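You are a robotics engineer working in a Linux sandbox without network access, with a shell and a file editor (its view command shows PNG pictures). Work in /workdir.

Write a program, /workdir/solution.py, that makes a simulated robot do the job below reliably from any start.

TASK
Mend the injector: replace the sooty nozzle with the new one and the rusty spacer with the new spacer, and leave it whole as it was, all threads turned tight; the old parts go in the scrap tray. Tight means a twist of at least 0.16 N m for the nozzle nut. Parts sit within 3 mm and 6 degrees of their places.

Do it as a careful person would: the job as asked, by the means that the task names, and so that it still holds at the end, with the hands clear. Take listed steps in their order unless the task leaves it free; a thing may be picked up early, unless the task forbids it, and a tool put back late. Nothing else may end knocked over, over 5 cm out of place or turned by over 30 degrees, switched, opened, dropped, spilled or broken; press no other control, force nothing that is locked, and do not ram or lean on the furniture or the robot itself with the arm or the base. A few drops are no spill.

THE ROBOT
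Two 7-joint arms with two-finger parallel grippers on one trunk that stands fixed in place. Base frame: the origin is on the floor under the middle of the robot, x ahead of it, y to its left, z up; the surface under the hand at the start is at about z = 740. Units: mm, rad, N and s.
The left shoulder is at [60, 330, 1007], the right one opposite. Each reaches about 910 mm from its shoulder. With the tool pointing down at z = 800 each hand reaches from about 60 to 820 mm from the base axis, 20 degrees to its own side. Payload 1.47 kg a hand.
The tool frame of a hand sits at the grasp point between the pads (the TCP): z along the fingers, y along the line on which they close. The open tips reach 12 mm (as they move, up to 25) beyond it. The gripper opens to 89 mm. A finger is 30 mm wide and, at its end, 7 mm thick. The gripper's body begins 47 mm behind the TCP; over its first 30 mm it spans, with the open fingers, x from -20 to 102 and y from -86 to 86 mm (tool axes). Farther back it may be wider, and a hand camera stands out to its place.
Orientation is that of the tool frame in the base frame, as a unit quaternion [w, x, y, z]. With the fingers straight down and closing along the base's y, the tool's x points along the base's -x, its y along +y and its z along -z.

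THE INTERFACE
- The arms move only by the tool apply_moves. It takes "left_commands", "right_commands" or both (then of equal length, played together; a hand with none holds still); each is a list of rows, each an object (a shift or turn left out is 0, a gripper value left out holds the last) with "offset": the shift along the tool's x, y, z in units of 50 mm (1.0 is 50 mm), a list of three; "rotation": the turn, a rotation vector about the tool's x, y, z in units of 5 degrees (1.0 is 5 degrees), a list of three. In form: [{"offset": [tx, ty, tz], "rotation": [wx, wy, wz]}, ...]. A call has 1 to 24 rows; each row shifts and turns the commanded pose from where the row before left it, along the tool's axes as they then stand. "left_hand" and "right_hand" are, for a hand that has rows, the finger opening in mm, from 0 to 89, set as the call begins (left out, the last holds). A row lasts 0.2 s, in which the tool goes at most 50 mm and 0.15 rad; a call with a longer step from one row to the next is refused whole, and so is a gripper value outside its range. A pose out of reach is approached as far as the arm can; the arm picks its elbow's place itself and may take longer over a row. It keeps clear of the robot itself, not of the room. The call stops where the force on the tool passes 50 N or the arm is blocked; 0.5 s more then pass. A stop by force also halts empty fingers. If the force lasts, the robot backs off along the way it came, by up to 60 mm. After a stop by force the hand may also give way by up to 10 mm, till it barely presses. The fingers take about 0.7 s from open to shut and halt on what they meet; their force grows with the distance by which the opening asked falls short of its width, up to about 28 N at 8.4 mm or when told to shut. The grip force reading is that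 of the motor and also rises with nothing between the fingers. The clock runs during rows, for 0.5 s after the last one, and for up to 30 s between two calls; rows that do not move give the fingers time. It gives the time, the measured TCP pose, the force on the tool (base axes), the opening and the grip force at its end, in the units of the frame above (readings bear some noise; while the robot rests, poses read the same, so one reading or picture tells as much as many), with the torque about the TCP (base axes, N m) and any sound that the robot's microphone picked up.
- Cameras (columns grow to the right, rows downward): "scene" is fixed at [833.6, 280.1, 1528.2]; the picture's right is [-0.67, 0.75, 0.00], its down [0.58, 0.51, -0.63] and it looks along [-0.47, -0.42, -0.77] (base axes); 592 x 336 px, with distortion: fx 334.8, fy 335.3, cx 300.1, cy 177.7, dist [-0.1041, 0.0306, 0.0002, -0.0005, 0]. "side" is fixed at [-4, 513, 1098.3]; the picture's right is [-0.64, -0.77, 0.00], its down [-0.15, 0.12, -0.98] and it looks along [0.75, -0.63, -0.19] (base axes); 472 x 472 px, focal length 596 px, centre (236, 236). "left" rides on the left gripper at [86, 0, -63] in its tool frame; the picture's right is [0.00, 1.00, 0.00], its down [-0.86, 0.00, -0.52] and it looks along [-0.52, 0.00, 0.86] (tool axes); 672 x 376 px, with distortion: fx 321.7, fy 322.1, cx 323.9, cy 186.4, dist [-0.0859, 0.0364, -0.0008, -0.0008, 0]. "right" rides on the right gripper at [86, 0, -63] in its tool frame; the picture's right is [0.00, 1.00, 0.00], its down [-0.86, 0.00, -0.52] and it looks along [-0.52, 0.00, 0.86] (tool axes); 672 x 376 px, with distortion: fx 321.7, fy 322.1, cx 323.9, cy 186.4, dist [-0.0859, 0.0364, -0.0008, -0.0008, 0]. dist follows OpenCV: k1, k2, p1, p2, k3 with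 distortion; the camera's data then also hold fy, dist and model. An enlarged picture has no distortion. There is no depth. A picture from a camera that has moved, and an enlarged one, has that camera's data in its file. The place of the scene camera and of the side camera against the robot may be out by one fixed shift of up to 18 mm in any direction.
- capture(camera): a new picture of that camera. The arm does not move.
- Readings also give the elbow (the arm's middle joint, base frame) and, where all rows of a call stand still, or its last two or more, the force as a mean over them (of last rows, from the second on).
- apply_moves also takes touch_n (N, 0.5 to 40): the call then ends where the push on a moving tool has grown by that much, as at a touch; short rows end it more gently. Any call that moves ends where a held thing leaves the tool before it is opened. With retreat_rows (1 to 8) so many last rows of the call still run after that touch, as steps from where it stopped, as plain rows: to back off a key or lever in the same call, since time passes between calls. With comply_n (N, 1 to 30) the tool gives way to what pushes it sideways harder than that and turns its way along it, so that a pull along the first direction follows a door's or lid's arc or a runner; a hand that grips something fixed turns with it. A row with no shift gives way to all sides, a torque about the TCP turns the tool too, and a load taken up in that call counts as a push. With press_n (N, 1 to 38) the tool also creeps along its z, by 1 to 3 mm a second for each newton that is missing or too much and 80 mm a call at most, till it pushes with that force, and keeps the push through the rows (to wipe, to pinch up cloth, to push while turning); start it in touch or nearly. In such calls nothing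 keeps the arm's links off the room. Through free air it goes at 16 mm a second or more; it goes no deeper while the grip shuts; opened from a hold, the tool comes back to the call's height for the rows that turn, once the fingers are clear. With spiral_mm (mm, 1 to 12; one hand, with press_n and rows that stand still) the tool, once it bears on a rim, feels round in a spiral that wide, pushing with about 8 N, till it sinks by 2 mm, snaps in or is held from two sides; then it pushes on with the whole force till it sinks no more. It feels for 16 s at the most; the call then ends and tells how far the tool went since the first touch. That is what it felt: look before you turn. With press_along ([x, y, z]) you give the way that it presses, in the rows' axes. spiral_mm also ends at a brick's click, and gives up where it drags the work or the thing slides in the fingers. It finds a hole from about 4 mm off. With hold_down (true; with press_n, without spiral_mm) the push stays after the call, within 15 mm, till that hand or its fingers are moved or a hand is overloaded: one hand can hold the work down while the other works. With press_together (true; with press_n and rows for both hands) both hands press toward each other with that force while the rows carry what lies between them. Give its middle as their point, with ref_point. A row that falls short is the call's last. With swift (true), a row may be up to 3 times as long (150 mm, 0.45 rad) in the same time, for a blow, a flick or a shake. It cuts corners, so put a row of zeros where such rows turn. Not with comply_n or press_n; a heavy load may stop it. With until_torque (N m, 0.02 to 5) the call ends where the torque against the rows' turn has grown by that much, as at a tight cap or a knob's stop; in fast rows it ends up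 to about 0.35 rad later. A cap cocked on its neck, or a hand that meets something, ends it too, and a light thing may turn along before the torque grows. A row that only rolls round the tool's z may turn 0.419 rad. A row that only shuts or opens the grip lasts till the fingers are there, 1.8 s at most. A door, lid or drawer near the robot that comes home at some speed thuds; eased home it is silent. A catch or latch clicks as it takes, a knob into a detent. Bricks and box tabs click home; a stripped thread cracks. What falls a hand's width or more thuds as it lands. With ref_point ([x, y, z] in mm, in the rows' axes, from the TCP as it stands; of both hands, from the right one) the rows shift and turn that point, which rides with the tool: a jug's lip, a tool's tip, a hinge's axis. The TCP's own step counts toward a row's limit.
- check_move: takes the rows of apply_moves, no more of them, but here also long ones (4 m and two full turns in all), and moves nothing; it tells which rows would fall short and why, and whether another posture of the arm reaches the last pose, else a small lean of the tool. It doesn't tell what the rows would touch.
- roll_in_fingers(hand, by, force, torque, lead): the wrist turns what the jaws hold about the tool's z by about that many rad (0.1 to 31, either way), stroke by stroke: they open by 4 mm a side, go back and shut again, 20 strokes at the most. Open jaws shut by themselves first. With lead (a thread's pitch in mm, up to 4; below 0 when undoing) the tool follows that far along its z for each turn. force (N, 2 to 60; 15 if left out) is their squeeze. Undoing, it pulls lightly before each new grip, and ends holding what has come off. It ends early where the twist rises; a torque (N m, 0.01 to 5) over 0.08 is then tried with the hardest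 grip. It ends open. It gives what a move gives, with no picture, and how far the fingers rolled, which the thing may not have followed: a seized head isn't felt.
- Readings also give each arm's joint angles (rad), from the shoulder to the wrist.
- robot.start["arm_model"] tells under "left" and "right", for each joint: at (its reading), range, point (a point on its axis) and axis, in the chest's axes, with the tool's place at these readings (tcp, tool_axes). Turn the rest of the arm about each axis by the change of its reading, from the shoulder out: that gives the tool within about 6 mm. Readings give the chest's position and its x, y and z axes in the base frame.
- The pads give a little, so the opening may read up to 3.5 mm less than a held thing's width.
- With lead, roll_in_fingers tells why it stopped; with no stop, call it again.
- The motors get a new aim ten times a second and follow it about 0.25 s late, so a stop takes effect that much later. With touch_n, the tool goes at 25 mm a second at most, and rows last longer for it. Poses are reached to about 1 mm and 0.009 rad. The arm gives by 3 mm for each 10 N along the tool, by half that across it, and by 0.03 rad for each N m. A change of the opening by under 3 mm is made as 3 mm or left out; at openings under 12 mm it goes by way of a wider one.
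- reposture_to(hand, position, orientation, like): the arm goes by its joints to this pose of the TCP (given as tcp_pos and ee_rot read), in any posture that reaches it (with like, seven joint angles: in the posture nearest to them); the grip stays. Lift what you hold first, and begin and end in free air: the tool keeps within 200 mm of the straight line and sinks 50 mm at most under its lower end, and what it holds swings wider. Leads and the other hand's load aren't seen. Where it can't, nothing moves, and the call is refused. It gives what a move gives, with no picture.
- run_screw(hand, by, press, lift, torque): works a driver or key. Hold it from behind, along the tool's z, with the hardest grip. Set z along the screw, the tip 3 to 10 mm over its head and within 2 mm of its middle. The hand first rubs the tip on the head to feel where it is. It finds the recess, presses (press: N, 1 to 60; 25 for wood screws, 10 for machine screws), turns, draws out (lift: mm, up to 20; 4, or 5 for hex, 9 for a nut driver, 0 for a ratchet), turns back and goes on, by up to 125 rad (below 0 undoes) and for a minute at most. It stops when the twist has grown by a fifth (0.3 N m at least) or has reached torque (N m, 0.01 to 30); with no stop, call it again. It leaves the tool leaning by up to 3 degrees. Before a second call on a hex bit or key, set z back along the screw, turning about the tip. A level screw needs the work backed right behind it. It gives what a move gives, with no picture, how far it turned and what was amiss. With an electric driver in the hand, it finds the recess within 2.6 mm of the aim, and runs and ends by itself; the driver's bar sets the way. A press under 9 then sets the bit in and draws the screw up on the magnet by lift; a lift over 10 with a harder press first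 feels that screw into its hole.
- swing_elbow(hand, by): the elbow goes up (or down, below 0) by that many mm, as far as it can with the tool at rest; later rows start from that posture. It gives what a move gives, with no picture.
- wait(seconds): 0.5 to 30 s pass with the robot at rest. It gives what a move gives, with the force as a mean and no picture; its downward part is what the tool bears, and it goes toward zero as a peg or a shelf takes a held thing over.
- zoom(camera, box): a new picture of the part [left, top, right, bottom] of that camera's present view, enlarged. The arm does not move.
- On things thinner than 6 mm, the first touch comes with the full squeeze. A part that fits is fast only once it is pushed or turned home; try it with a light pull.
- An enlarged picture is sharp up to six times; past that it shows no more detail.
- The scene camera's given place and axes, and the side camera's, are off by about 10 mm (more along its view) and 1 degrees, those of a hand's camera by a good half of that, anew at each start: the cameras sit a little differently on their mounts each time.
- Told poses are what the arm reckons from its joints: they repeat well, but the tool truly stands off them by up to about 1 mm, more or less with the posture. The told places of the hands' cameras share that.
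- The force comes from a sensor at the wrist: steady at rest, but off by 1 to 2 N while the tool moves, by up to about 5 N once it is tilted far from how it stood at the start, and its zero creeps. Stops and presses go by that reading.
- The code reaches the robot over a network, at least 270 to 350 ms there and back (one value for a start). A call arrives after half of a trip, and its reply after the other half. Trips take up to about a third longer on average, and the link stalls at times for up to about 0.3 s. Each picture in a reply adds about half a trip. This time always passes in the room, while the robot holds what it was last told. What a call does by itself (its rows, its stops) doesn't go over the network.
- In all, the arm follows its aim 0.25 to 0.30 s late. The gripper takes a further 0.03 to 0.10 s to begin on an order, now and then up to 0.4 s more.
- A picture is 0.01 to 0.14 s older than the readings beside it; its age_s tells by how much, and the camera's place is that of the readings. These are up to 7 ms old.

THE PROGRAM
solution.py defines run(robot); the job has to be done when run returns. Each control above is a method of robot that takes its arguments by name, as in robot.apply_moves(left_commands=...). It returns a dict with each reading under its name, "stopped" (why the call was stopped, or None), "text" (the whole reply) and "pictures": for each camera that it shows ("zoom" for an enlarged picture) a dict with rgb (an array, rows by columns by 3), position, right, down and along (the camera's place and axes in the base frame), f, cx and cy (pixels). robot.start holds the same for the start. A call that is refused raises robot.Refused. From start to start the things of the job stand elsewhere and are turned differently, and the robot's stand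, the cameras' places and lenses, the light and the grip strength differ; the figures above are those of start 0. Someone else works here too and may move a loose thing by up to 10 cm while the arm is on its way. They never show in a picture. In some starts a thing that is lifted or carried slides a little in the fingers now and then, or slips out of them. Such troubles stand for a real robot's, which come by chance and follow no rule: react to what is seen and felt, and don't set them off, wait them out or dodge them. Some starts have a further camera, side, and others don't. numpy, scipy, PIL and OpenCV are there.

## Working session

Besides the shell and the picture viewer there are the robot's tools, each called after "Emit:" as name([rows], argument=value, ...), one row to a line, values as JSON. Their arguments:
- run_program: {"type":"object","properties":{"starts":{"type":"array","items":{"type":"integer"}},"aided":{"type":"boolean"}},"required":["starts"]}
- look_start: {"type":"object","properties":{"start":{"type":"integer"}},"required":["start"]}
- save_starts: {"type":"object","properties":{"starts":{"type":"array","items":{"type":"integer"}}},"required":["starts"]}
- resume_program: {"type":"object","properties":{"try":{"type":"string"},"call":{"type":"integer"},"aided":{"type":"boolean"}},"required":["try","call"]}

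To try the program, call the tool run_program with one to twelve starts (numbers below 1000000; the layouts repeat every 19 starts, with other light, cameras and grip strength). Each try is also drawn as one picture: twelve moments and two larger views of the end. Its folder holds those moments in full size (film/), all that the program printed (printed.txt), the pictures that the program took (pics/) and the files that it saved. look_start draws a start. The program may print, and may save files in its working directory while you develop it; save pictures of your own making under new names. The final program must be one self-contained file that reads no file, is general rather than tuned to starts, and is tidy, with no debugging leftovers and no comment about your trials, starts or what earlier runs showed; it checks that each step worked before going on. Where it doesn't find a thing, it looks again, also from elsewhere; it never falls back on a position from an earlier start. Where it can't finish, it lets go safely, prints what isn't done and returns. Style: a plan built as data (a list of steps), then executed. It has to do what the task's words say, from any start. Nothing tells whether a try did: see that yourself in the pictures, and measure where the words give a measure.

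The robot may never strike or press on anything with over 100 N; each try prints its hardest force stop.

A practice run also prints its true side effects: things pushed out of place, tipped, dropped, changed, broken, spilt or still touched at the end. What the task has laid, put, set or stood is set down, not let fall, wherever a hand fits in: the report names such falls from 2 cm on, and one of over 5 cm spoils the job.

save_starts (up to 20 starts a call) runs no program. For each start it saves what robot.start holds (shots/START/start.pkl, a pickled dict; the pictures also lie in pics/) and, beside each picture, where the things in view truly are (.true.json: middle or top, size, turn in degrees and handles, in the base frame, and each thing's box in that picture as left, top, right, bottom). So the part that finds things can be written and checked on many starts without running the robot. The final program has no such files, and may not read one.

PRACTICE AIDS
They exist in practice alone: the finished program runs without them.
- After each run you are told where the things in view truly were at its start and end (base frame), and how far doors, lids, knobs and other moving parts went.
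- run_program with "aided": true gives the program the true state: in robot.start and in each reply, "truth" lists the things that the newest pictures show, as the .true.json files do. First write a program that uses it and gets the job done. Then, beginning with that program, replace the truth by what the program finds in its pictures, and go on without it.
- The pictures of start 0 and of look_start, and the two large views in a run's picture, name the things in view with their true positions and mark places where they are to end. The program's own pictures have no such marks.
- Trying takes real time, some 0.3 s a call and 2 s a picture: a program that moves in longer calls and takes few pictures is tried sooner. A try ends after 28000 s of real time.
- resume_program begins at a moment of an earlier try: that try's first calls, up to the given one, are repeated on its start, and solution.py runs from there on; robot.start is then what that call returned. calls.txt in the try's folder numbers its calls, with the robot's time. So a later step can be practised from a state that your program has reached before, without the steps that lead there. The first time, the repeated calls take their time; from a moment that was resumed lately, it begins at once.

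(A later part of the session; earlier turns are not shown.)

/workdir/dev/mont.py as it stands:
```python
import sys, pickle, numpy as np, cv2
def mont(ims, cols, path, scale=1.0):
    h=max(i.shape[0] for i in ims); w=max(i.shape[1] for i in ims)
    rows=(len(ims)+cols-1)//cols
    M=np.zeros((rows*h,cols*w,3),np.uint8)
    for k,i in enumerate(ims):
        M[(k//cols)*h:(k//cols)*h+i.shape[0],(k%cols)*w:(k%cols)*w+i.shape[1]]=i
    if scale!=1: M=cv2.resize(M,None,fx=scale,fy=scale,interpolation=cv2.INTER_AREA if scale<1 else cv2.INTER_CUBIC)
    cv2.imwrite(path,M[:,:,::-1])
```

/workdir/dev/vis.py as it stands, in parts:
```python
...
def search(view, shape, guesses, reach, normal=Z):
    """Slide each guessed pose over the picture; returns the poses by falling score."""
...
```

```bash
cd /workdir && sed -n 960,1400p dev/core.py
```

```text
        arm = self.use(self.arm_for(point))
        arm.rise()
        arm.set_fingers(60)
        if apart(point, arm.origin) < 40 and self.see_on_injector(arm, part):
            return arm
        over = level(point, arm.origin[2] + TRAVEL)
        away = np.clip(arm.twist_facing(over, over - arm.origin), -2.4, 2.4) * (apart(over, arm.origin) < 130)
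        for twist, lean in ((away, 0), (0, 0.3), (0, 0.6)):
            if arm.posture(over, twist, lean) is not None:
                arm.travel(over, twist, lean)
                return arm if self.identify(arm, part, point, 35) else None
        return None

    def locate(self, part):
        """Find the part, where it was last or anywhere else. Gives the arm that hovers over it."""
        arm = self.look_over(part)
        for _ in range(3):
            if arm:
                break
            try:
                self.survey(part.name)
            except Trouble:
                self.look_round_injector(part)
            arm = self.look_over(part)
            part.mistaken.append(part.middle)
        part.mistaken = []
        if not arm:
            raise Trouble(f'the {part.name} was not found')
        return arm

    def look_round_injector(self, part):
        """Look on the injector and at its foot, which hides a part from above."""
        arm = self.use(self.right)
        arm.set_fingers(60)
        if self.see_on_injector(arm, part):
            return
        for twist in (0, 1.25, 2.5, -1.25, -2.5):
            point = arm.origin + 45 * heading(arm.bearing(arm.origin) - twist)
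            arm.travel(point + TRAVEL * Z, twist)
            if self.identify(arm, part, point, 42):
                return
        raise Trouble(f'the {part.name} was not found')

    def look_at_tray(self, arm):
        """Hover over the tray and find it anew."""
        point = self.tray.middle
        for twist in (0, 0, 1.2, -1.2):
            arm.travel(level(point, arm.origin[2] + TRAVEL) + 20 * heading(arm.bearing(point) - twist), twist)
            tray, middle = fit_tray(arm.look_wide(), arm.origin[2])
            if tray:
                self.tray = tray
                return
            point = point if middle is None else middle
        self.survey()
        raise Trouble('the scrap tray was not where it had been')

    def look_in_hand(self, arm):
        """Measure how the load really lies in the fingers."""
        part, (across, closing, along) = arm.load, arm.rotation.T
        view = arm.look_at(part.middle, part.shape.height / 2 + 24)
        guesses = [Pose(part.handle - turn @ part.pose.axis * part.shape.hold - sunk * Z, turn @ part.pose.axis)
                   for turn in rot(np.outer(np.arange(-6, 7) * 0.1, closing)) for sunk in (0, 6, 12, 18, 24)]
        rough = [part.pose] + slide(view, part.shape, guesses, 6, unit(part.handle - view.eye))[:4]
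        fit = best(refine(view, part.shape, pose, [across, closing, along], [closing], FAR_REACHES) for pose in rough)
        shot('in hand', view, part.shape, fit)  #dev
        note('   in hand: moved', (fit.foot - part.pose.foot) @ arm.rotation, 'axis', fit.axis @ arm.rotation, 'score %.2f' % fit.score)  #dev
        if fit.score > GOOD_FIT:
            # A shiny part mirrors the dark fingers at its sides, so it looks slimmer, and farther, than it is.
            part.pose = Pose(fit.foot - 0.018 * (part.shape.middle(fit) - view.eye), fit.axis)
            arm.take(part)
        return fit.score > GOOD_FIT

    # -------------------------------------------------------------------------- handling

    @staticmethod
    def grip_point(arm, part, twist, lean):
        """The TCP's place for a grip as deep as the surface under the part allows."""
        along = arm.attitude(part.handle, twist, lean)[:, 2]
        floor = part.shape.lowest(part.pose) + 2 + 13.5 * abs(np.sin(lean))
        depth = np.clip((part.handle[2] - floor) / np.cos(lean), 0, 9.5)
        return part.handle + (depth - FINGERTIP) * along

    def plan_grip(self, arm, part, leans, turning=False):
        """The twist and lean with the most room, and that room. Turning needs the top toward the camera."""
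        if self.on_injector(part) and tilt(part.pose.axis) < 0.15:
            return 0, 0, 100
        if np.sin(tilt(part.pose.axis)) < 0.15:
            twists = np.linspace(-2.6, 2.6, 27)
        else:
            ways = (1,) if turning and part.shape is not SPACER else (1, -1)
            twists = [arm.twist_facing(part.handle, way * part.pose.axis) for way in ways]
        columns, options = self.obstacles(part), []
        for twist in twists:
            for lean in leans:
                point = self.grip_point(arm, part, twist, lean)
                room = arm.room(columns, point, twist, lean, part.width + FINGER_GAP)
                merit = min(room, 20) - 0.5 * abs(twist) - (10 + 20 * abs(lean)) * (lean != leans[0])
                options.append((merit, twist, lean, room, point))
        for _, twist, lean, room, point in sorted(options, key=lambda option: -option[0]):
            if arm.reaches(point, twist, lean):
                note('   grip', part.name, point, 'twist %.2f lean %.2f room %.0f' % (twist, lean, room))  #dev
                return twist, lean, room
        return 0, 0, -np.inf

    def pick_up(self, arm, part, twist, lean):
        """Grip a part that has just been seen, after a last look from close by."""
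        point = self.grip_point(arm, part, twist, lean)
        arm.travel(level(point, arm.origin[2] + TRAVEL), twist, lean)
        arm.set_fingers(part.width + FINGER_GAP)
        if not self.on_injector(part):
            if arm.go_level(point[2] + part.shape.height * abs(part.pose.axis[2]) + 30, 5, touch_n=5):
                raise Trouble(f'the hand met something over the {part.name}')
            before = part.pose
            found = self.identify(arm, part, part.shape.middle(before), 12)
            if not found or part.pose.axis @ before.axis < 0.98 or apart(part.middle, part.shape.middle(before)) > 8:
                raise Trouble(f'the {part.name} is no longer as it was seen')
            point = self.grip_point(arm, part, twist, lean)
            arm.glide(level(point - arm.aim[0], 0))
        if arm.go_level(point[2] + 8, 5, touch_n=4) or arm.go_level(point[2], 2, touch_n=3):
            if arm.position[2] > point[2] + 5:
                raise Trouble(f'the fingers met something on the way to the {part.name}')
            arm.go_level(arm.position[2] + 1.5, 2)
        arm.set_fingers(0)
        if abs(arm.opening - part.width + 1) > 3:
            arm.set_fingers(part.width + FINGER_GAP)
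            raise Trouble(f'the fingers did not close on the {part.name}')
        arm.take(part)

    def set_down(self, arm, spot, twist, lean):
        """Put the load on the surface at spot, by touch, and let go."""
        part, pose = arm.load, arm.hanging(spot, twist, lean)
        fingers = FINGERTIP * np.cos(lean) + 13.5 * abs(np.sin(lean))
        point = level(2 * spot - part.shape.middle(pose), spot[2] + max(spot[2] - part.shape.lowest(pose), fingers))
        arm.carry(self.obstacles(part), point, twist, lean)
        touched = arm.feel_down(point[2], 10)
        note('   set down', part.name, 'expected', point, 'got', arm.position, touched)  #dev
        if not touched or arm.position[2] > point[2] + 19:
            self.chart.low = np.vstack([self.chart.low, level(spot, part.shape.lowest(part.pose))])
            raise Trouble(f'the {part.name} did not come to rest where it should')
        arm.set_fingers(part.width + FINGER_GAP)
        arm.rise()

    def plan_spot(self, arm, lean):
        """A bare spot nearby and far from the edges, and a twist, with room to let go and for the next grip."""
        part, columns, options = arm.load, self.obstacles(arm.load), []
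        for spot, inland in self.chart.bare_spots(44):
            gap, taker = apart(columns, spot).min(), self.right if part.worn else self.arm_for(spot)
            if gap > 44 and 340 < apart(spot, taker.shoulder) < 645:
                way = apart(spot, arm.position) + apart(spot, arm.origin)
                cost = way / 60 - min(gap, 80) / 10 - min(inland, 190) / 12
                options += [(cost + 0.5 * abs(twist), spot, twist, taker) for twist in np.linspace(-2.4, 2.4, 7)]
        options.sort(key=lambda option: option[0])
        for least_room in (18, 3):
            for _, spot, twist, taker in options:
                axis = arm.hanging(spot, twist, lean).axis
                facing = axis if np.hypot(*axis[:2]) > 0.5 else arm.attitude(spot, twist)[:, 0]
                regrip = taker, taker.twist_facing(spot, facing), LEAN_RANGE[0] * (tilt(axis) > 0.6 and not part.worn)
                if all(hand.fits(columns, spot, *attitude, part.width + FINGER_GAP, least_room)
                       for hand, *attitude in ((arm, twist, lean), regrip)):
                    note('   spot', spot, twist, lean)  #dev
                    return spot, twist
        raise Trouble('there is no free spot on the table')

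    def stand_load(self, arm):
        """Set the load down on a bare spot, turned as far toward upright as the hand can lean."""
        self.look_in_hand(arm)
        part = arm.load
        if part.shape is SPACER and arm.load_pose.axis @ [1, 0, -3] < 0:
            part.pose = SPACER.flipped(part.pose)
            arm.take(part)
        across, _, along = arm.load_pose.axis
        lean = np.arctan2(across, -along)
        lean = np.clip(lean if lean > -2 else np.pi, *LEAN_RANGE) * (abs(lean) > 0.05)
        self.set_down(arm, *self.plan_spot(arm, lean), lean)

    def lay_in_tray(self, arm):
        """Set the load down in the emptier half of the tray."""
        columns, options = self.obstacles(arm.load), []
        for along in (-32, 32):
            spot = self.tray.middle + along * self.tray.axes[0]
            for way in (1, -1):
                twist = arm.twist_facing(spot, way * self.tray.axes[0])
                room = arm.room(columns, spot + 28 * Z, twist, arm.lean, arm.load.width + FINGER_GAP)
                if arm.reaches(spot + 28 * Z, twist, arm.lean):
                    options.append((min(room, apart(columns, spot).min() - 20, 15) - abs(twist), spot, twist))
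        if not options:
            raise Trouble('the scrap tray is out of reach')
        self.set_down(arm, *max(options, key=lambda option: option[0])[1:], arm.lean)

    def pick_up_anyhow(self, arm, part):
        twist, lean, room = self.plan_grip(arm, part, (0, 0.25, -0.25, 0.5, -0.5))
        if room < -6:
            raise Trouble(f'there is no room to grip the {part.name}')
        self.pick_up(arm, part, twist, lean)

    def turn_up(self, arm, part):
        """Turn a fallen part up by a quarter, or first lay it where there is room for that."""
        twist, lean, room = self.plan_grip(arm, part, LEAN_RANGE[:1], turning=True)
        if room > 5 and not self.in_tray(part.handle):
            self.pick_up(arm, part, twist, lean)
            self.stand_load(arm)
        else:
            self.pick_up_anyhow(arm, part)
            self.set_down(arm, *self.plan_spot(arm, arm.lean), arm.lean)

    def fetch(self, part):
        """Get the part upright into an upright hand. Gives that arm, or None if the part is in place."""
        for _ in range(8):
            arm = self.locate(part)
            if self.on_injector(part) and self.seated(arm, part):
                return None
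            if tilt(part.pose.axis) > 0.6:
                self.turn_up(arm, part)
                continue
            self.pick_up_anyhow(arm, part)
            if not arm.lean:
                return arm
            self.stand_load(arm)
        raise Trouble(f'the {part.name} would not stand upright')

    def holder(self, part):
        return next((arm for arm in (self.right, self.left) if arm.load is part), None)

    def lower_onto_injector(self, arm, part):
        """Line the load up with the injector's axis and slide it down to its seat."""
        arm.carry(self.obstacles(part), arm.origin, 0, 0)
        for _ in range(2):
            if not self.look_in_hand(arm) or tilt(part.pose.axis) > 0.14:
                self.stand_load(arm)
                raise Trouble(f'the {part.name} lay askew in the fingers')
            position, rotation = arm.aim
            axis = rotation @ arm.load_pose.axis
            turn = np.cross(axis, Z) * (tilt(axis) > 0.025)
            shift = arm.origin + (part.guide + 7) * Z - position - rot(turn) @ rotation @ arm.load_pose.foot
            note('   align', shift, np.degrees(turn))  #dev
            arm.glide(shift, turn, int(np.linalg.norm(shift) / 4) + 2, touch_n=5)
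        seat = arm.position[2] + arm.origin[2] + part.seat - part.pose.foot[2]
        arm.feel_down(seat, 45)
        note('   lowered to', arm.position, 'over seat %.1f' % (arm.position[2] - seat))  #dev
        if arm.position[2] > seat + 2.5:
            arm.glide(0 * Z, rows=4, press_n=8, spiral_mm=3)
            note('   spiral to', arm.position, 'over seat %.1f' % (arm.position[2] - seat))  #dev
        if arm.position[2] > seat + 4:
            raise Trouble(f'the {part.name} would not go down to its seat')
        arm.set_fingers(part.width + FINGER_GAP)

    def roll_nut(self, arm, direction, **options):
        """Take the nut and turn it till the roll tells of a stop; that reason is given."""
        point = level(arm.origin, self.nut.handle[2] + FINGERTIP - 10)
        arm.travel(arm.origin + TRAVEL * Z)
        arm.set_fingers(self.nut.width + FINGER_GAP)
        if arm.go_level(point[2], 5, touch_n=4):
            raise Trouble('the fingers met something on the way to the nut')
        for _ in range(5):
            stopped = arm.call('roll_in_fingers', hand=arm.side, by=31 * direction, lead=PITCH * direction,
                               force=40, **options)
            arm.aim = arm.position, arm.rotation
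            if stopped:
                return stopped
        raise Trouble('the nut turns without end')

    # -------------------------------------------------------------------------- the steps

    def take_nut_off(self):
        nut = self.nut
        if not self.holder(nut):
            arm = self.nut_arm()
            arm.set_fingers(60)
            if not self.see_on_injector(arm, nut):
                self.locate(nut)
                if self.on_injector(nut):
                    raise Trouble('the nut is hard to see')
                return
            stopped = self.roll_nut(arm, -1)
            if 'come off' not in stopped:
                raise Trouble(f'the nut did not come off: {stopped}')
            nut.pose = Pose(arm.origin + nut.seat * Z, Z)
            arm.take(nut)
            if arm.go_level(arm.position[2] + 20, 3, touch_n=10):
                arm.set_fingers(nut.width + FINGER_GAP)
                raise Trouble('the nut still holds on its thread')
        self.stand_load(self.holder(nut))
        self.locate(nut)

    def scrap(self, name):
        part = self.parts[name]
        for _ in range(5):
            if self.left.load:
                self.stand_load(self.left)
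            self.look_at_tray(self.use(self.right))
            if not self.holder(part):
                arm = self.locate(part)
                if self.in_tray(part.middle):
                    return
                self.pick_up_anyhow(arm, part)
            if self.right.load:
                self.lay_in_tray(self.right)
        raise Trouble(f'the {name} does not stay in the scrap tray')

    def fit(self, name):
        part = self.parts[name]
        arm = self.holder(part) or self.fetch(part)
        if arm:
            self.lower_onto_injector(arm, part)
            arm.rise()
            arm.set_fingers(60)
            if not self.see_on_injector(arm, part) or not self.seated(arm, part):
                raise Trouble(f'the {name} is not in its place')

    def tighten_nut(self):
        arm, nut = self.nut_arm(), self.nut
        stopped = self.roll_nut(arm, 1, torque=TORQUE)
        arm.set_fingers(60)
        if 'torque' not in stopped:
            raise Trouble(f'the nut did not come tight: {stopped}')
        if not self.see_on_injector(arm, nut):
            raise Trouble('the nut was not seen on the injector')
        note('   nut height', nut.pose.foot - arm.origin)  #dev
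        if nut.pose.foot[2] - arm.origin[2] > nut.seat - THREAD_DEPTH / 2:
            self.roll_nut(arm, -1)
            arm.set_fingers(60)
            raise Trouble('the nut came tight too high up')

    def stand_clear(self):
        for arm in (self.right, self.left):
            if arm.load:
                self.stand_load(arm)
        self.park(self.right)
        self.park(self.left)

    def recover(self):
        """After trouble: let things come to rest and take the working hand up, out of their way."""
        for arm in (self.right, self.left):
            if arm not in self.parked:
                arm.call('wait', seconds=2)
                arm.rise()


# What each step brings about, the method of Job that does it, and that method's arguments.
PLAN = [
    ('the injector found', Job.find_injector, ()),
    ('the left camera calibrated', Job.calibrate, ('left',)),
    ('the right camera calibrated', Job.calibrate, ('right',)),
    ('the tray and the new parts found', Job.survey, ('new spacer', 'new nozzle')),
    ('the nut taken off', Job.take_nut_off, ()),
    ('the sooty nozzle scrapped', Job.scrap, ('sooty nozzle',)),
    ('the rusty spacer scrapped', Job.scrap, ('rusty spacer',)),
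    ('the new spacer fitted', Job.fit, ('new spacer',)),
    ('the new nozzle fitted', Job.fit, ('new nozzle',)),
    ('the nut put on', Job.fit, ('nut',)),
    ('the nut tightened', Job.tighten_nut, ()),
    ('the sooty nozzle still in the tray', Job.scrap, ('sooty nozzle',)),
    ('the rusty spacer still in the tray', Job.scrap, ('rusty spacer',)),
]


def attempt(job, method, arguments, tries=TRIES):
    """Run one step till it works. False if it never does."""
    for number in range(tries):
        try:
            if number:
                job.recover()
            method(job, *arguments)
            return True
        except Trouble as trouble:
            print(f'{method.__name__}: {trouble}')
    return False


def run(robot):
    robot = Logged(robot)  #dev
    job = Job(robot)
    for index, (aim, method, arguments) in enumerate(PLAN):
        note('STEP', aim)  #dev
        if not attempt(job, method, arguments):
            print('Not done:', '; '.join(step[0] for step in PLAN[index:]))
            break
    else:
        print('The injector is mended and the old parts are in the scrap tray.')
    attempt(job, Job.stand_clear, (), 3)
    robot.finish()  #dev
```

```bash
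cd /workdir && cat dev/sh.py dev/dig.py; grep -v "TRUE" runs/017_start13/dev.txt | cut -c1-200 | head -90
```

```text
import sys,glob,pickle; sys.path.insert(0,'/workdir/dev')
from mont import *
# usage: sh.py run regex [run regex ...] : overlays whose log line matches
import re
ims=[]
for run,pat in zip(sys.argv[1::2],sys.argv[2::2]):
    lines=[l for l in open(f'/workdir/runs/{run}/dev.txt') if re.match(r'\[\d+ \d+s\]     (fit |chart)',l)]
    fs=sorted(glob.glob(f'/workdir/runs/{run}/shot_*.jpg'))
    all_=[cv2.imread(f)[:,:,::-1] for f in fs]
    all_=[i for i in all_ if i.shape[:2]==(360,360)]
    assert len(all_)==len(lines),(len(all_),len(lines))
    ims+=[i for i,l in zip(all_,lines) if re.search(pat,l)]
print(len(ims)); ims=ims[:42]
c=4 if len(ims)<=12 else 5 if len(ims)<=20 else 6 if len(ims)<=30 else 7
mont(ims,c,'/workdir/view/a.png',min(1,1900/c/360))
import sys,glob,re,numpy as np
for d in sorted(sum((glob.glob(f'/workdir/runs/{r}_start*') for r in sys.argv[1:]),[])):
    L=open(d+'/dev.txt').read().split('\n'); t='\n'.join(L)
    elb=[float(m) for m in re.findall(r'\] +r \w+.*? elb (-?[\d.]+)',t)]
    oy=float(re.findall(r'mount \[.*?\] \[.*?\] \[ *[\d.]+ +(-?[\d.]+) *\]',t)[-1])
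    ins=re.findall(r'(lowered|spiral) to .*? over seat (-?[\d.]+)',t)
    moved=[round(float(m.split()[2]),1) for m in re.findall(r'in hand: moved \[(.*?)\]',t) if abs(float(m.split()[2]))>1.2]
    low=min(float(m) for m in re.findall(r'fit (?:in hand|on injector[^\d]*) (0\.\d+)',t))
    print(d.split('/')[-1],'wall gap %.0f'%(min(elb)-(oy-334)),'ins',' '.join(('s' if a=='spiral' else '')+b for a,b in ins),'| nut',[m.split()[2] for m in re.findall(r'nut height \[(.*?)\]',t)],'| slid',moved,'| low fit',low,'| seat',[m.split()[2] for m in re.findall(r'seat error of .*? \[(.*?)\]',t)],'| rolls',len(re.findall(' roll_',t)))
[0 0s] STEP the injector found
[1 2s]          l repos {} [357.6, 281.4, 1104.8] F [0.1, 0.2, 0.5] o 88.7 elb 354.1 []
[2 3s]          l repos {} [299.7, 359.8, 1129.7] F [0.0, -0.2, -0.3] o 88.7 elb 319.0 []
[3 5s]          r apply {'right_hand': 0} [360.6, -152.5, 1103.1] F [0.1, 0.2, -0.4] o 0.0 elb -373.9 []
[4 9s]          r repos {} [360.1, -152.0, 1103.6] F [0.2, 0.0, -0.2] o 0.0 elb -314.2 []
[5 11s]          r repos {} [389.6, -80.1, 1111.7] F [-0.6, 0.3, -1.0] o 0.0 elb -296.9 []
[7 13s]          r repos {} [520.3, -80.6, 1112.1] F [-0.4, 0.7, -0.9] o 0.0 elb -303.0 []
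[9 13s]     fit injector 0.03 [660.83 310.73 860.85] [0. 0. 1.] 
[10 16s]          r repos {} [455.1, 19.8, 1111.8] F [-0.7, 0.3, -1.0] o 0.0 elb -293.0 []
[11 18s]          r repos {} [389.1, 119.9, 1111.9] F [-0.5, 0.4, -0.8] o 0.0 elb -269.0 []
[13 18s]     fit injector 0.69 [372.43 -25.55 856.71] [0. 0. 1.] 
[13 18s]       colour brass 0.78 steel 0.02 soot 0.16 rust 0.00 tray 0.00 [-0.7   0.04  0.49] p85 0.03
[13 18s] STEP the left camera calibrated
[14 21s]          r repos {} [406.4, -19.0, 1117.7] F [-0.1, 0.2, -0.4] o 0.0 elb -296.0 []
[15 23s]          r repos {} [423.0, -157.4, 1124.6] F [0.0, 0.0, -0.6] o 0.0 elb -312.9 []
[16 25s]          r repos {} [440.2, -294.4, 1129.8] F [0.0, -0.2, -0.3] o 0.0 elb -325.0 []
[17 27s]          l apply {'left_hand': 60} [299.7, 360.0, 1130.0] F [0.3, 0.3, 0.0] o 60.0 elb 318.9 []
[18 29s]          l repos {} [320.4, 231.1, 1100.9] F [0.0, 0.3, 0.3] o 60.0 elb 386.9 []
[19 31s]          l repos {} [340.8, 102.4, 1070.5] F [-0.1, 0.0, -0.4] o 60.0 elb 424.1 []
[20 34s]          l repos {} [361.3, -26.4, 1041.8] F [0.0, 0.5, -0.5] o 60.0 elb 341.1 []
[22 37s]          l repos {} [372.4, -25.5, 1030.2] F [0.1, 0.0, 0.0] o 60.0 elb 294.2 []
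[23 37s]     fit calib 0.61 [369.45 -24.04 874.79] [0. 0. 1.] 
[24 39s]          l repos {} [372.1, -25.4, 1002.1] F [-0.1, 0.2, 0.0] o 60.0 elb 292.1 []
[25 41s]          l apply {} [372.4, -25.3, 949.6] F [-0.3, 0.0, -0.2] o 60.0 elb 284.9 []
[26 41s]     fit calib 0.45 [371.55 -25.35 871.5 ] [0. 0. 1.] 
[27 43s]          l apply {} [372.7, -25.7, 969.9] F [-0.2, 0.4, -0.2] o 60.0 elb 288.0 []
[28 44s]          l apply {} [372.5, -25.5, 1002.2] F [-0.1, 0.1, -0.2] o 60.0 elb 292.1 []
[29 47s]          l repos {} [372.8, -25.7, 1002.0] F [-0.2, 0.3, 0.0] o 60.0 elb 290.9 []
[30 49s]          l apply {} [371.9, -25.0, 949.2] F [0.2, 0.1, 0.2] o 60.0 elb 286.1 []
[31 49s]     fit calib 0.34 [376.32 -27.26 860.21] [0. 0. 1.] 
[32 51s]          l apply {} [372.2, -25.6, 969.5] F [-0.1, 0.2, 0.1] o 60.0 elb 289.1 []
[33 52s]          l apply {} [372.3, -25.5, 1002.0] F [0.5, 0.4, 0.0] o 60.0 elb 292.1 []
[34 56s]          l repos {} [372.5, -25.2, 1002.0] F [-0.1, 0.3, 0.0] o 60.0 elb 292.1 []
[35 57s]          l apply {} [372.3, -25.4, 949.4] F [0.0, 0.1, -0.1] o 60.0 elb 285.1 []
[36 57s]     fit calib 0.32 [379.66 -35.61 866.41] [0. 0. 1.] 
[37 60s]          l apply {} [372.6, -25.6, 969.5] F [0.1, 0.3, -0.4] o 60.0 elb 288.1 []
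[38 61s]          l apply {} [372.2, -25.3, 1002.5] F [0.2, 0.2, 0.0] o 60.0 elb 292.0 []
[39 64s]          l repos {} [372.2, -25.9, 1002.6] F [0.4, -0.1, -0.2] o 60.0 elb 292.1 []
[40 66s]          l apply {} [371.8, -25.6, 949.8] F [0.3, 0.2, 0.3] o 60.0 elb 285.9 []
[41 66s]     fit calib 0.31 [372.81 -36.84 863.31] [0. 0. 1.] 
[42 68s]          l apply {} [372.0, -25.5, 969.8] F [-0.5, 0.3, -0.6] o 60.0 elb 289.0 []
[43 69s]          l apply {} [372.4, -25.3, 1002.6] F [-0.3, 0.1, -0.2] o 60.0 elb 292.9 []
[44 70s]          l repos {} [372.3, -25.8, 1029.4] F [0.1, -0.1, -0.5] o 60.0 elb 294.0 []
[45 70s]     fit calib 0.58 [367.26 -34.18 875.7 ] [0. 0. 1.] 
[46 74s]          l wait {'seconds': 2} [372.4, -25.8, 1029.8] F [-0.1, 0.3, 0.0] o 60.0 elb 294.0 []
[47 75s]          l apply {'left_hand': 60} [372.4, -25.8, 1029.8] F [-0.3, -0.1, 0.1] o 60.0 elb 294.0 []
[48 82s]          l repos {} [372.6, -25.2, 1030.1] F [0.5, 0.2, 0.5] o 60.0 elb 294.0 []
[49 82s]     fit calib 0.58 [369.57 -23.53 876.22] [0. 0. 1.] 
[50 84s]          l repos {} [372.9, -25.3, 1002.1] F [-0.2, 0.2, 0.0] o 60.0 elb 292.2 []
[51 86s]          l apply {} [371.7, -25.4, 949.8] F [0.1, 0.0, -0.3] o 60.0 elb 286.0 []
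[52 86s]     fit calib 0.47 [371.44 -25.73 871.54] [0. 0. 1.] 
[53 88s]          l apply {} [372.3, -25.0, 970.1] F [-0.2, 0.3, -0.1] o 60.0 elb 289.0 []
[54 89s]          l apply {} [372.3, -25.4, 1001.9] F [0.1, 0.3, 0.0] o 60.0 elb 291.9 []
[55 92s]          l repos {} [372.3, -25.4, 1001.8] F [-0.1, 0.0, 0.0] o 60.0 elb 291.9 []
[56 94s]          l apply {} [372.5, -25.9, 950.0] F [0.4, 0.2, 0.2] o 60.0 elb 285.0 []
[57 94s]     fit calib 0.31 [378.84 -27.15 865.14] [0. 0. 1.] 
[58 96s]          l apply {} [372.3, -25.7, 970.3] F [0.1, 0.3, 0.2] o 60.0 elb 288.9 []
[59 98s]          l apply {} [371.8, -25.3, 1002.5] F [-0.2, 0.3, -0.1] o 60.0 elb 292.0 []
[60 101s]          l repos {} [372.5, -25.2, 1001.9] F [0.0, 0.3, -0.1] o 60.0 elb 292.1 []
[61 102s]          l apply {} [372.3, -25.5, 949.5] F [-0.1, 0.3, 0.0] o 60.0 elb 286.1 []
[62 102s]     fit calib 0.39 [380.03 -36.99 869.54] [0. 0. 1.] 
[63 105s]          l apply {} [372.6, -25.8, 970.1] F [0.0, 0.0, -0.1] o 60.0 elb 287.9 []
[64 106s]          l apply {} [372.1, -25.7, 1002.3] F [0.3, 0.2, 0.0] o 60.0 elb 292.0 []
[65 109s]          l repos {} [372.1, -26.0, 1002.2] F [-0.3, -0.1, -0.7] o 60.0 elb 292.1 []
[66 111s]          l apply {} [371.9, -25.8, 949.9] F [0.0, 0.0, 0.5] o 60.0 elb 285.9 []
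[67 111s]     fit calib 0.37 [369.91 -35.11 868.49] [0. 0. 1.] 
[68 113s]          l apply {} [372.0, -25.6, 970.3] F [0.3, 0.5, -0.1] o 60.0 elb 289.0 []
[69 114s]          l apply {} [372.7, -25.1, 1001.9] F [0.2, 0.7, -0.1] o 60.0 elb 292.0 []
[70 116s]          l repos {} [372.3, -25.9, 1030.1] F [-0.2, -0.1, -0.3] o 60.0 elb 292.8 []
[71 116s]     fit calib 0.58 [367.07 -34.45 875.82] [0. 0. 1.] 
[72 119s]          l wait {'seconds': 2} [372.3, -25.8, 1030.1] F [-0.1, 0.1, -0.4] o 60.0 elb 292.8 []
[73 120s]          l apply {'left_hand': 60} [372.3, -25.8, 1030.1] F [-0.2, 0.0, -0.3] o 60.0 elb 292.8 []
[74 127s]          l repos {} [372.7, -25.0, 1029.8] F [0.0, 0.0, 0.0] o 60.0 elb 292.8 []
[75 127s]     fit calib 0.60 [369.57 -24.06 874.7 ] [0. 0. 1.] 
[76 129s]          l repos {} [372.1, -25.7, 1001.8] F [0.1, -0.2, 0.1] o 60.0 elb 292.1 []
[77 131s]          l apply {} [372.2, -25.5, 950.3] F [0.4, -0.4, -0.3] o 60.0 elb 286.0 []
[78 131s]     fit calib 0.44 [371.61 -25.96 871.28] [0. 0. 1.] 
[79 133s]          l apply {} [372.4, -25.6, 970.5] F [0.2, 0.0, 0.0] o 60.0 elb 289.0 []
[80 135s]          l apply {} [372.8, -25.0, 1002.2] F [0.0, 0.4, -0.3] o 60.0 elb 292.0 []
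[81 138s]          l repos {} [372.1, -25.3, 1002.5] F [0.2, 0.1, 0.1] o 60.0 elb 292.0 []
[82 140s]          l apply {} [372.4, -25.5, 950.1] F [0.2, 0.6, 0.3] o 60.0 elb 286.1 []
[83 140s]     fit calib 0.33 [379.16 -27.31 866.39] [0. 0. 1.] 
[84 142s]          l apply {} [372.4, -25.5, 970.2] F [0.1, 0.4, -0.1] o 60.0 elb 289.0 []
[85 143s]          l apply {} [372.1, -25.7, 1001.9] F [0.3, 0.0, -0.3] o 60.0 elb 292.1 []
[86 146s]          l repos {} [372.6, -25.7, 1001.9] F [0.0, 0.5, -0.1] o 60.0 elb 292.1 []
[87 148s]          l apply {} [371.9, -25.3, 950.0] F [0.3, 0.2, 0.3] o 60.0 elb 286.0 []
[88 148s]     fit calib 0.34 [379.22 -34.89 864.52] [0. 0. 1.] 
[89 150s]          l apply {} [372.3, -26.0, 970.1] F [0.2, 0.0, -0.2] o 60.0 elb 289.2 []
[90 152s]          l apply {} [372.4, -25.9, 1002.0] F [0.2, 0.5, -0.1] o 60.0 elb 292.0 []
[91 155s]          l repos {} [372.7, -25.4, 1002.2] F [0.0, -0.1, -0.2] o 60.0 elb 292.1 []
```

```bash
cd /workdir && grep TRUE runs/017_start13/dev.txt | head -5 | cut -c1-600; ls runs/017_start13 | head; python dev/sh.py 017_start13 "^\[(9|13|23|26|31|36|41|45) "
```

```text
calls.txt
dev.txt
film
film.png
meta.pkl
pics
printed.txt
shot_001.jpg
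shot_002.jpg
shot_003.jpg
8
```

View /workdir/view/a.png

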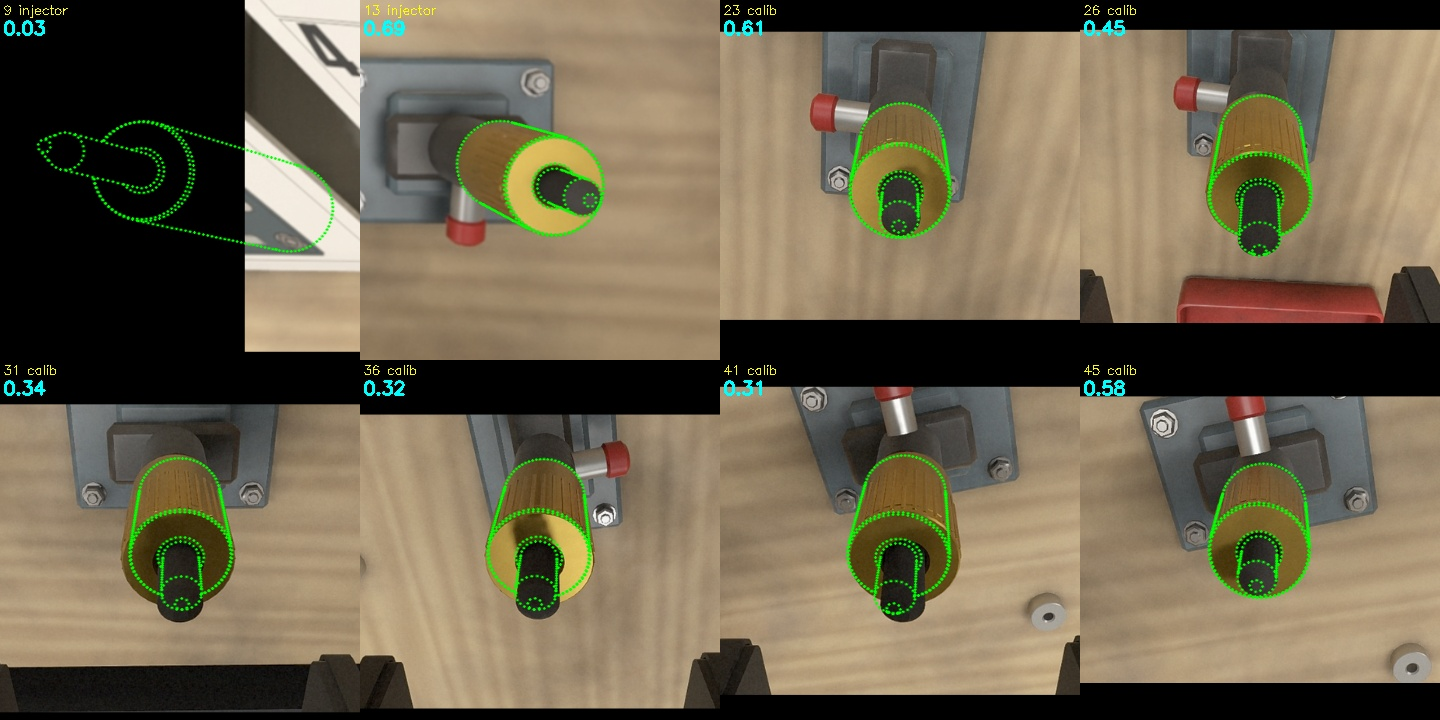

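```bash
cd /workdir && ls shots | head -80 | tr '\n' ' '; python - <<'E'
import glob,json,pickle,re
for d in sorted(glob.glob('shots/*'),key=lambda s:int(s.split('/')[1])):
    fs=glob.glob(d+'/**/*scene*.true.json',recursive=True)
    t=json.load(open(fs[0]))
    s=pickle.load(open(d+'/start.pkl','rb'))
    if d.endswith('/13'): print(json.dumps(t)[:1500])
    things=t if isinstance(t,list) else t.get('things',t)
    try:
        print(d,[(x['name'],x.get('middle',x.get('top'))) for x in things if re.search('new spacer|nut',x['name'])], s['chest position'], s['right_tcp_pos'])
    except Exception as e: print(d,e)
E
tail -30 runs/017_start13/printed.txt
```

```text
0 1 10 11 12 13 14 15 16 17 18 2 3 4 5 6 7 8 9 shots/0 [('new spacer', None), ('nozzle nut', None)] [-0.1, 0.1, 1006.8] [342.2, -190.6, 1147.5]
shots/1 [('new spacer', None), ('nozzle nut', None)] [0.1, 0.3, 1007.0] [418.0, -199.1, 1084.0]
shots/2 [('new spacer', None), ('nozzle nut', None)] [-0.2, -0.0, 1007.1] [362.2, -148.7, 1102.9]
shots/3 [('new spacer', None), ('nozzle nut', None), ('shaft nut', None)] [0.0, -0.2, 1007.1] [353.2, -169.6, 1138.2]
shots/4 [('new spacer', None), ('nozzle nut', None)] [-0.0, -0.3, 1006.9] [354.8, -165.8, 1169.3]
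shots/5 [('new spacer', None), ('nozzle nut', None)] [-0.2, -0.1, 1007.1] [354.3, -166.7, 1155.4]
shots/6 [('new spacer', None), ('nozzle nut', None), ('shaft nut', None)] [-0.0, -0.1, 1007.1] [348.9, -176.9, 1160.5]
shots/7 [('new spacer', None), ('nozzle nut', None)] [0.1, -0.1, 1007.1] [316.9, -230.4, 1178.0]
shots/8 [('new spacer', None), ('nozzle nut', None)] [0.0, 0.1, 1007.0] [348.7, -177.6, 1145.7]
shots/9 [('new spacer', None), ('nozzle nut', None)] [-0.1, 0.0, 1006.9] [390.2, -247.1, 1118.5]
shots/10 [('new spacer', None), ('nozzle nut', None), ('shaft nut', None)] [0.0, -0.0, 1006.9] [349.0, -177.5, 1113.7]
shots/11 [('new spacer', None), ('nozzle nut', None), ('shaft nut', None)] [-0.1, -0.1, 1007.1] [364.5, -142.8, 1102.6]
shots/12 [('new spacer', None), ('nozzle nut', None), ('shaft nut', None)] [0.0, 0.0, 1006.9] [345.3, -184.7, 1159.7]
{"time_s": 0.0, "things": [{"name": "new spacer", "centre": [516.0, 32.0, 746.0], "size": [24.0, 24.0, 12.0], "yaw": -97.0, "tilt": 0, "foot_top_z": [740.0, 752.0], "box": [300, 185, 307, 193]}, {"name": "new nozzle", "centre": [272.0, 252.0, 767.0], "size": [24.0, 24.0, 54.0], "yaw": -92.0, "tilt": 0, "foot_top_z": [740.0, 794.0], "box": [356, 245, 366, 264]}, {"name": "nozzle nut", "centre": [375.0, -30.0, 849.0], "size": [35.0, 35.0, 51.0], "yaw": -90.0, "tilt": 0, "foot_top_z": [823.0, 874.0], "box": [348, 150, 361, 170]}, {"name": "sooty nozzle", "centre": [375.0, -30.0, 874.0], "size": [24.0, 24.0, 54.0], "yaw": -90.0, "tilt": 0, "foot_top_z": [847.0, 901.0], "box": [353, 145, 357, 154]}, {"name": "scrap tray", "top": [405.0, -250.0, 744.0], "size": [110.0, 140.0], "yaw": -90.0}, {"name": "shaft pedestal", "centre": [411.0, 331.0, 749.0], "size": [48.0, 46.0, 18.0], "yaw": -96.0, "tilt": 0, "foot_top_z": [740.0, 758.0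], "box": [291, 257, 311, 276]}, {"name": "shaft nut", "centre": [500.0, 340.0, 747.0], "size": [28.0, 28.0, 14.0], "yaw": 90.0, "tilt": 0, "foot_top_z": [740.0, 754.0], "box": [260, 253, 272, 264]}, {"name": "scrap tray", "centre": [405.0, -250.0, 755.0], "size": [120.0, 150.0, 30.0], "yaw": -90.0, "tilt": 0, "foot_top_z": [740.0, 770.0], "box": [337, 132, 387, 163]}, {"name": "exhaust rocker", "centre": [301.0, 325.0, 747.0], "size": [75.0, 27.0, 14.0], "yaw": -6.0, "tilt": 0, "foot_top_z": [740.0, 754.0], "box": [327, 268, 356, 285]}, {"name": "exhaust r
shots/13 [('new spacer', None), ('nozzle nut', None), ('shaft nut', None)] [0.0, 0.0, 1007.1] [360.6, -152.4, 1103.1]
shots/14 [('new spacer', None), ('nozzle nut', None)] [0.2, 0.0, 1007.2] [371.2, -276.8, 1113.9]
shots/15 [('new spacer', None), ('nozzle nut', None), ('shaft nut', None)] [0.1, 0.1, 1006.9] [460.0, -437.2, 1106.9]
shots/16 [('new spacer', None), ('nozzle nut', None), ('shaft nut', None)] [0.1, 0.2, 1007.1] [318.6, -227.6, 1181.0]
shots/17 [('new spacer', None), ('nozzle nut', None), ('shaft nut', None)] [0.2, 0.0, 1007.0] [369.8, -129.6, 1127.5]
shots/18 [('new spacer', None), ('nozzle nut', None)] [-0.0, -0.1, 1006.9] [362.1, -147.9, 1082.4]
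calibrate: the left camera did not see the nut well enough
calibrate: the left camera did not see the nut well enough
calibrate: the left camera did not see the nut well enough
calibrate: the left camera did not see the nut well enough
calibrate: the left camera did not see the nut well enough
calibrate: the left camera did not see the nut well enough
calibrate: the left camera did not see the nut well enough
calibrate: the left camera did not see the nut well enough
calibrate: the left camera did not see the nut well enough
calibrate: the left camera did not see the nut well enough
Not done: the left camera calibrated; the right camera calibrated; the tray and the new parts found; the nut taken off; the sooty nozzle scrapped; the rusty spacer scrapped; the new spacer fitted; the new nozzle fitted; the nut put on; the nut tightened; the sooty nozzle still in the tray; the rusty spacer still in the tray
```

```bash
cd /workdir && cat dev/offline.py | head -60; grep -h "mount" runs/01[5-7]*/dev.txt | awk 'NR%2==0' | cut -c1-120 | head -50
```

```text
import sys,pickle,numpy as np,types
sys.path.insert(0,'/workdir/dev')
src=open('/workdir/dev/core.py').read()
src='\n'.join(l for l in src.split('\n') if not l.rstrip().endswith('#dev'))
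C=types.ModuleType('C'); exec(src,C.__dict__)
np.set_printoptions(precision=2,suppress=True,linewidth=200)
class R: pass
def arms(s=0):
    r=R(); r.start=pickle.load(open(f'/workdir/shots/{s}/start.pkl','rb'))
    return C.Arm(r,'right'),C.Arm(r,'left')
import glob,json,cv2
def metas(run):
    """meta entries of a run, each with a loader of its View"""
    d=f'/workdir/runs/{run}'
    zooms=[int(l.split()[0]) for l in open(d+'/calls.txt') if l.split()[-1]=='zoom']
    files=sorted(glob.glob(d+'/pics/*_zoom.png'),key=lambda f:int(f.split('/')[-1].split('_')[0]))
    assert len(zooms)==len(files),(len(zooms),len(files))
    fm=dict(zip(zooms,files)); out=pickle.load(open(d+'/meta.pkl','rb'))
    for m in out: m['file']=fm[m['n']]; m['run']=run
    return out
def view_of(m):
    j=json.load(open(m['file'][:-3]+'json'))
    j=j.get('camera',j) if isinstance(j.get('camera',j),dict) else j
    pic={k:np.array(v) if isinstance(v,list) else v for k,v in j.items()}
    pic['rgb']=np.ascontiguousarray(cv2.imread(m['file'])[:,:,::-1])
    v=C.View(pic,np.zeros(6),m['wood']); v.eye,v.axes=m['eye'],m['axes']; return v
def overlay(view,shape,fit,out=700,margin=10):
    P=shape.middle(fit); u,v=view.project(P); w=(max(shape.height/2,shape.radius)+margin)*view.scale(P); k=out/2/w
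    M=np.array([[k,0,out/2-u*k],[0,k,out/2-v*k]])
    im=cv2.warpAffine((255*(view.picture['rgb']/255.)**0.7).astype(np.uint8),M,(out,out),flags=cv2.INTER_CUBIC)
    for a,b in view.outline(shape,fit)[1]*k+M[:,2]: cv2.circle(im,(int(np.clip(a,-999,1999)*8),int(np.clip(b,-999,1999)*8)),10,(0,255,0),-1,cv2.LINE_AA,3)
    return im
[45 75s]    mount [ 2.44  3.35 -6.36] [-0.41 -0.25 -0.12] [475.63 -29.11] 739.9 rms 0.77
[81 136s]    mount [3.58 0.55 0.8 ] [0.51 0.47 0.28] [475.22 -28.17] 740.6 rms 0.40
[45 78s]    mount [ 2.91 -2.08 -5.89] [0.15 0.33 0.22] [575.2  -30.12] 740.0 rms 0.55
[82 141s]    mount [2.45 1.78 1.6 ] [-0.54  0.31  0.2 ] [575.14 -29.5 ] 739.9 rms 0.61
[47 81s]    mount [0.66 0.98 7.23] [ 0.24 -0.24 -0.12] [575.76 -29.22] 740.0 rms 0.60
[84 146s]    mount [-4.06  0.45  0.54] [-0.31  0.   -0.05] [575.23 -29.3 ] 739.9 rms 0.58
[52 90s]    mount [-3.55 -1.78 -1.43] [-0.23  0.54  0.18] [375.03 -30.69] 740.3 rms 0.40
[88 152s]    mount [-3.39 -6.37 -0.25] [-0.62 -0.08 -0.09] [374.53 -30.95] 739.6 rms 0.58
[45 77s]    mount [ 1.81  3.92 -6.21] [-0.57 -0.42 -0.18] [475.62 -28.99] 739.7 rms 0.56
[81 140s]    mount [3.4  0.96 1.18] [0.36 0.42 0.26] [475.15 -28.17] 740.4 rms 0.51
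[54 89s]    mount [ 1.71 -5.86 -6.27] [ 0.09 -0.39 -0.16] [373.86 -30.46] 739.5 rms 0.44
[90 152s]    mount [-0.53 -1.83 -4.2 ] [-0.18  0.22  0.12] [375.13 -29.76] 739.9 rms 0.32
[53 88s]    mount [-2.71 -1.01 -2.75] [-0.06 -0.13 -0.14] [374.64 -31.11] 739.9 rms 0.54
[89 149s]    mount [ 3.28 -2.69 -3.56] [ 0.59 -0.37 -0.16] [375.28 -30.85] 740.5 rms 0.80
[53 91s]    mount [-3.74  2.16  5.41] [-0.29  0.22  0.08] [374.65 -28.9 ] 739.6 rms 0.39
[89 156s]    mount [-0.08  0.69  1.14] [ 0.51 -0.07 -0.04] [374.14 -29.35] 740.1 rms 0.60
[47 80s]    mount [1.02 1.14 6.91] [ 0.21 -0.16 -0.08] [575.65 -29.18] 740.2 rms 0.73
[84 145s]    mount [-3.95  0.46  0.38] [-0.27  0.04 -0.02] [575.23 -29.36] 740.1 rms 0.55
[45 77s]    mount [-4.56  1.04  0.94] [ 0.03 -0.25 -0.21] [574.36 -30.96] 740.0 rms 0.48
[82 141s]    mount [ 2.67  1.37 -7.74] [ 0.32 -0.48 -0.15] [575.16 -30.15] 739.9 rms 0.88
[46 79s]    mount [ 3.47  2.56 -0.77] [-0.09  0.07  0.09] [375.97 -30.25] 740.2 rms 0.35
[82 140s]    mount [3.12 3.45 2.68] [-0.87  0.25  0.18] [375.67 -29.65] 740.1 rms 0.55
[49 82s]    mount [-7.25  1.54  0.52] [ 0.06 -0.31 -0.23] [ 375.71 -130.29] 740.2 rms 0.41
[86 147s]    mount [  0.83  -0.07 -10.13] [-0.92  0.38  0.2 ] [ 376.18 -129.05] 740.6 rms 0.56
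[55 92s]    mount [-1.92  0.41 -6.23] [-0.03  0.31  0.16] [424.34 -81.43] 739.8 rms 0.57
[91 156s]    mount [-2.34  2.86 -5.52] [0.12 0.12 0.05] [425.73 -80.86] 740.0 rms 0.51
[45 80s]    mount [2.78 4.79 3.01] [-0.24  0.59  0.31] [374.24 -30.42] 740.1 rms 0.44
[81 144s]    mount [-0.4   1.37  3.9 ] [ 0.11 -0.39 -0.2 ] [375.43 -31.22] 739.9 rms 0.37
[48 81s]    mount [ 2.07 -4.05 -1.53] [-0.59 -0.31 -0.12] [475.   -29.33] 739.8 rms 0.37
[84 143s]    mount [ 4.26 -0.05 -2.73] [-0.21 -0.11 -0.02] [474.28 -28.97] 741.1 rms 0.41
```

```bash
cd /workdir && cat dev/devtools.py; cat dev/build.py; cat dev/ed.py
```

```text
import os, pickle, time, traceback
np.set_printoptions(precision=2,suppress=True,linewidth=200)
class DEV: lines=[]; n=0; shots=0; t=0; robot=None; truth={}; meta=[]; echo=0; h='right'
def note(*a,level=1):
    s=' '.join(str(x) for x in a); DEV.lines.append('[%d %.0fs] %s'%(DEV.n,DEV.t,s))
    with open('dev.txt','a') as f: f.write(DEV.lines[-1]+'\n')
    if level<=DEV.echo: print(DEV.lines[-1])
def shot(tag,view,shape=None,fit=None):
    DEV.shots+=1
    if shape is None: im=view
    else:
        P=shape.middle(fit); out=360; u,v=view.project(P); w=(shape.height/2+26)*view.scale(P); k=out/2/w
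        M=np.array([[k,0,out/2-u*k],[0,k,out/2-v*k]])
        im=cv2.warpAffine((255*(view.picture['rgb']/255.)**0.7).astype(np.uint8),M,(out,out),flags=cv2.INTER_LINEAR)
        for a,b in view.outline(shape,fit)[1]*k+M[:,2]: cv2.circle(im,(int(np.clip(a,-999,999)*8),int(np.clip(b,-999,999)*8)),6,(0,255,0),-1,cv2.LINE_AA,3)
        cv2.putText(im,'%d %s'%(DEV.n,tag),(3,14),0,0.42,(255,255,0),1); cv2.putText(im,'%.2f'%fit.score,(3,34),0,0.6,(0,255,255),2)
        tr=[t for n,t in DEV.truth.items() if n in tag or ('nut' in tag and n=='nozzle nut')]
        note('    fit',tag,'%.2f'%fit.score,P,fit.axis,('TRUE %s %s'%(tr[0]['centre'],tr[0]['tilt'])) if tr else '',level=2)
        DEV.meta.append(dict(n=DEV.n,tag=tag,eye=view.eye,axes=view.axes,wood=view.wood,fit=tuple(fit)))
    cv2.imwrite('shot_%03d.jpg'%DEV.shots,np.ascontiguousarray(im[:,:,::-1]))
class Logged:
    def __init__(s,robot): s.robot=robot; s.start=robot.start; s.Refused=robot.Refused; DEV.robot=s
    def __getattr__(s,name):
        def f(**kw):
            r=getattr(s.robot,name)(**kw); DEV.n+=1; DEV.t=r.get('time',DEV.t)
            for t in r.get('truth',[]):
                if 'centre' in t: DEV.truth[t['name']]=t
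            if name!='zoom':
                h=kw.get('hand') or ('left' if 'left_commands' in kw else 'right' if 'right_commands' in kw else DEV.h); DEV.h=h
                extra=[l[:260] for l in r['text'].split('\n') if not l.startswith(('left_','right_','time','chest','right joints','left joints','stops so far','hardest press'))]
                k={a:b for a,b in kw.items() if not a.endswith('commands') and a not in('like','orientation','hand','position')}
                note('        ',h[0],name[:5],k,r[h+'_tcp_pos'],'F',r[h+'_contact_force'],'o',r[h+'_opening'],'elb',r[h+'_elbow'][1],extra,level=3)
                if any('leant' in e or 'blocked' in e or 'crack' in e for e in extra): print('!!!',DEV.lines[-1])
            return r
        return f
    def finish(s): pickle.dump(DEV.meta,open('meta.pkl','wb'))
import sys,re
src=open('/workdir/dev/core.py').read()
mode=sys.argv[1] if len(sys.argv)>1 else 'dev'
if mode=='final':
    out='\n'.join(l for l in src.split('\n') if not l.rstrip().endswith('#dev'))
else:
    out=src.replace('from devtools import note, shot, Logged  #dev',open('/workdir/dev/devtools.py').read())
    for f in sys.argv[2:]: out+='\n'+open(f).read()
open('/workdir/solution.py','w').write(out)
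compile(out,'solution.py','exec'); print(mode,len(out.split('\n')),'lines')
p='/workdir/dev/core.py'; s=open(p).read()
def rep(a,b,n=1):
    global s
    assert s.count(a)==n,(s.count(a),a)
    s=s.replace(a,b)
def between(a,b,new):
    global s
    assert s.count(a)==1,(s.count(a),a)
    i=s.index(a); j=s.index(b,i+1); s=s[:i]+new+s[j:]
def save(): open(p,'w').write(s)
```

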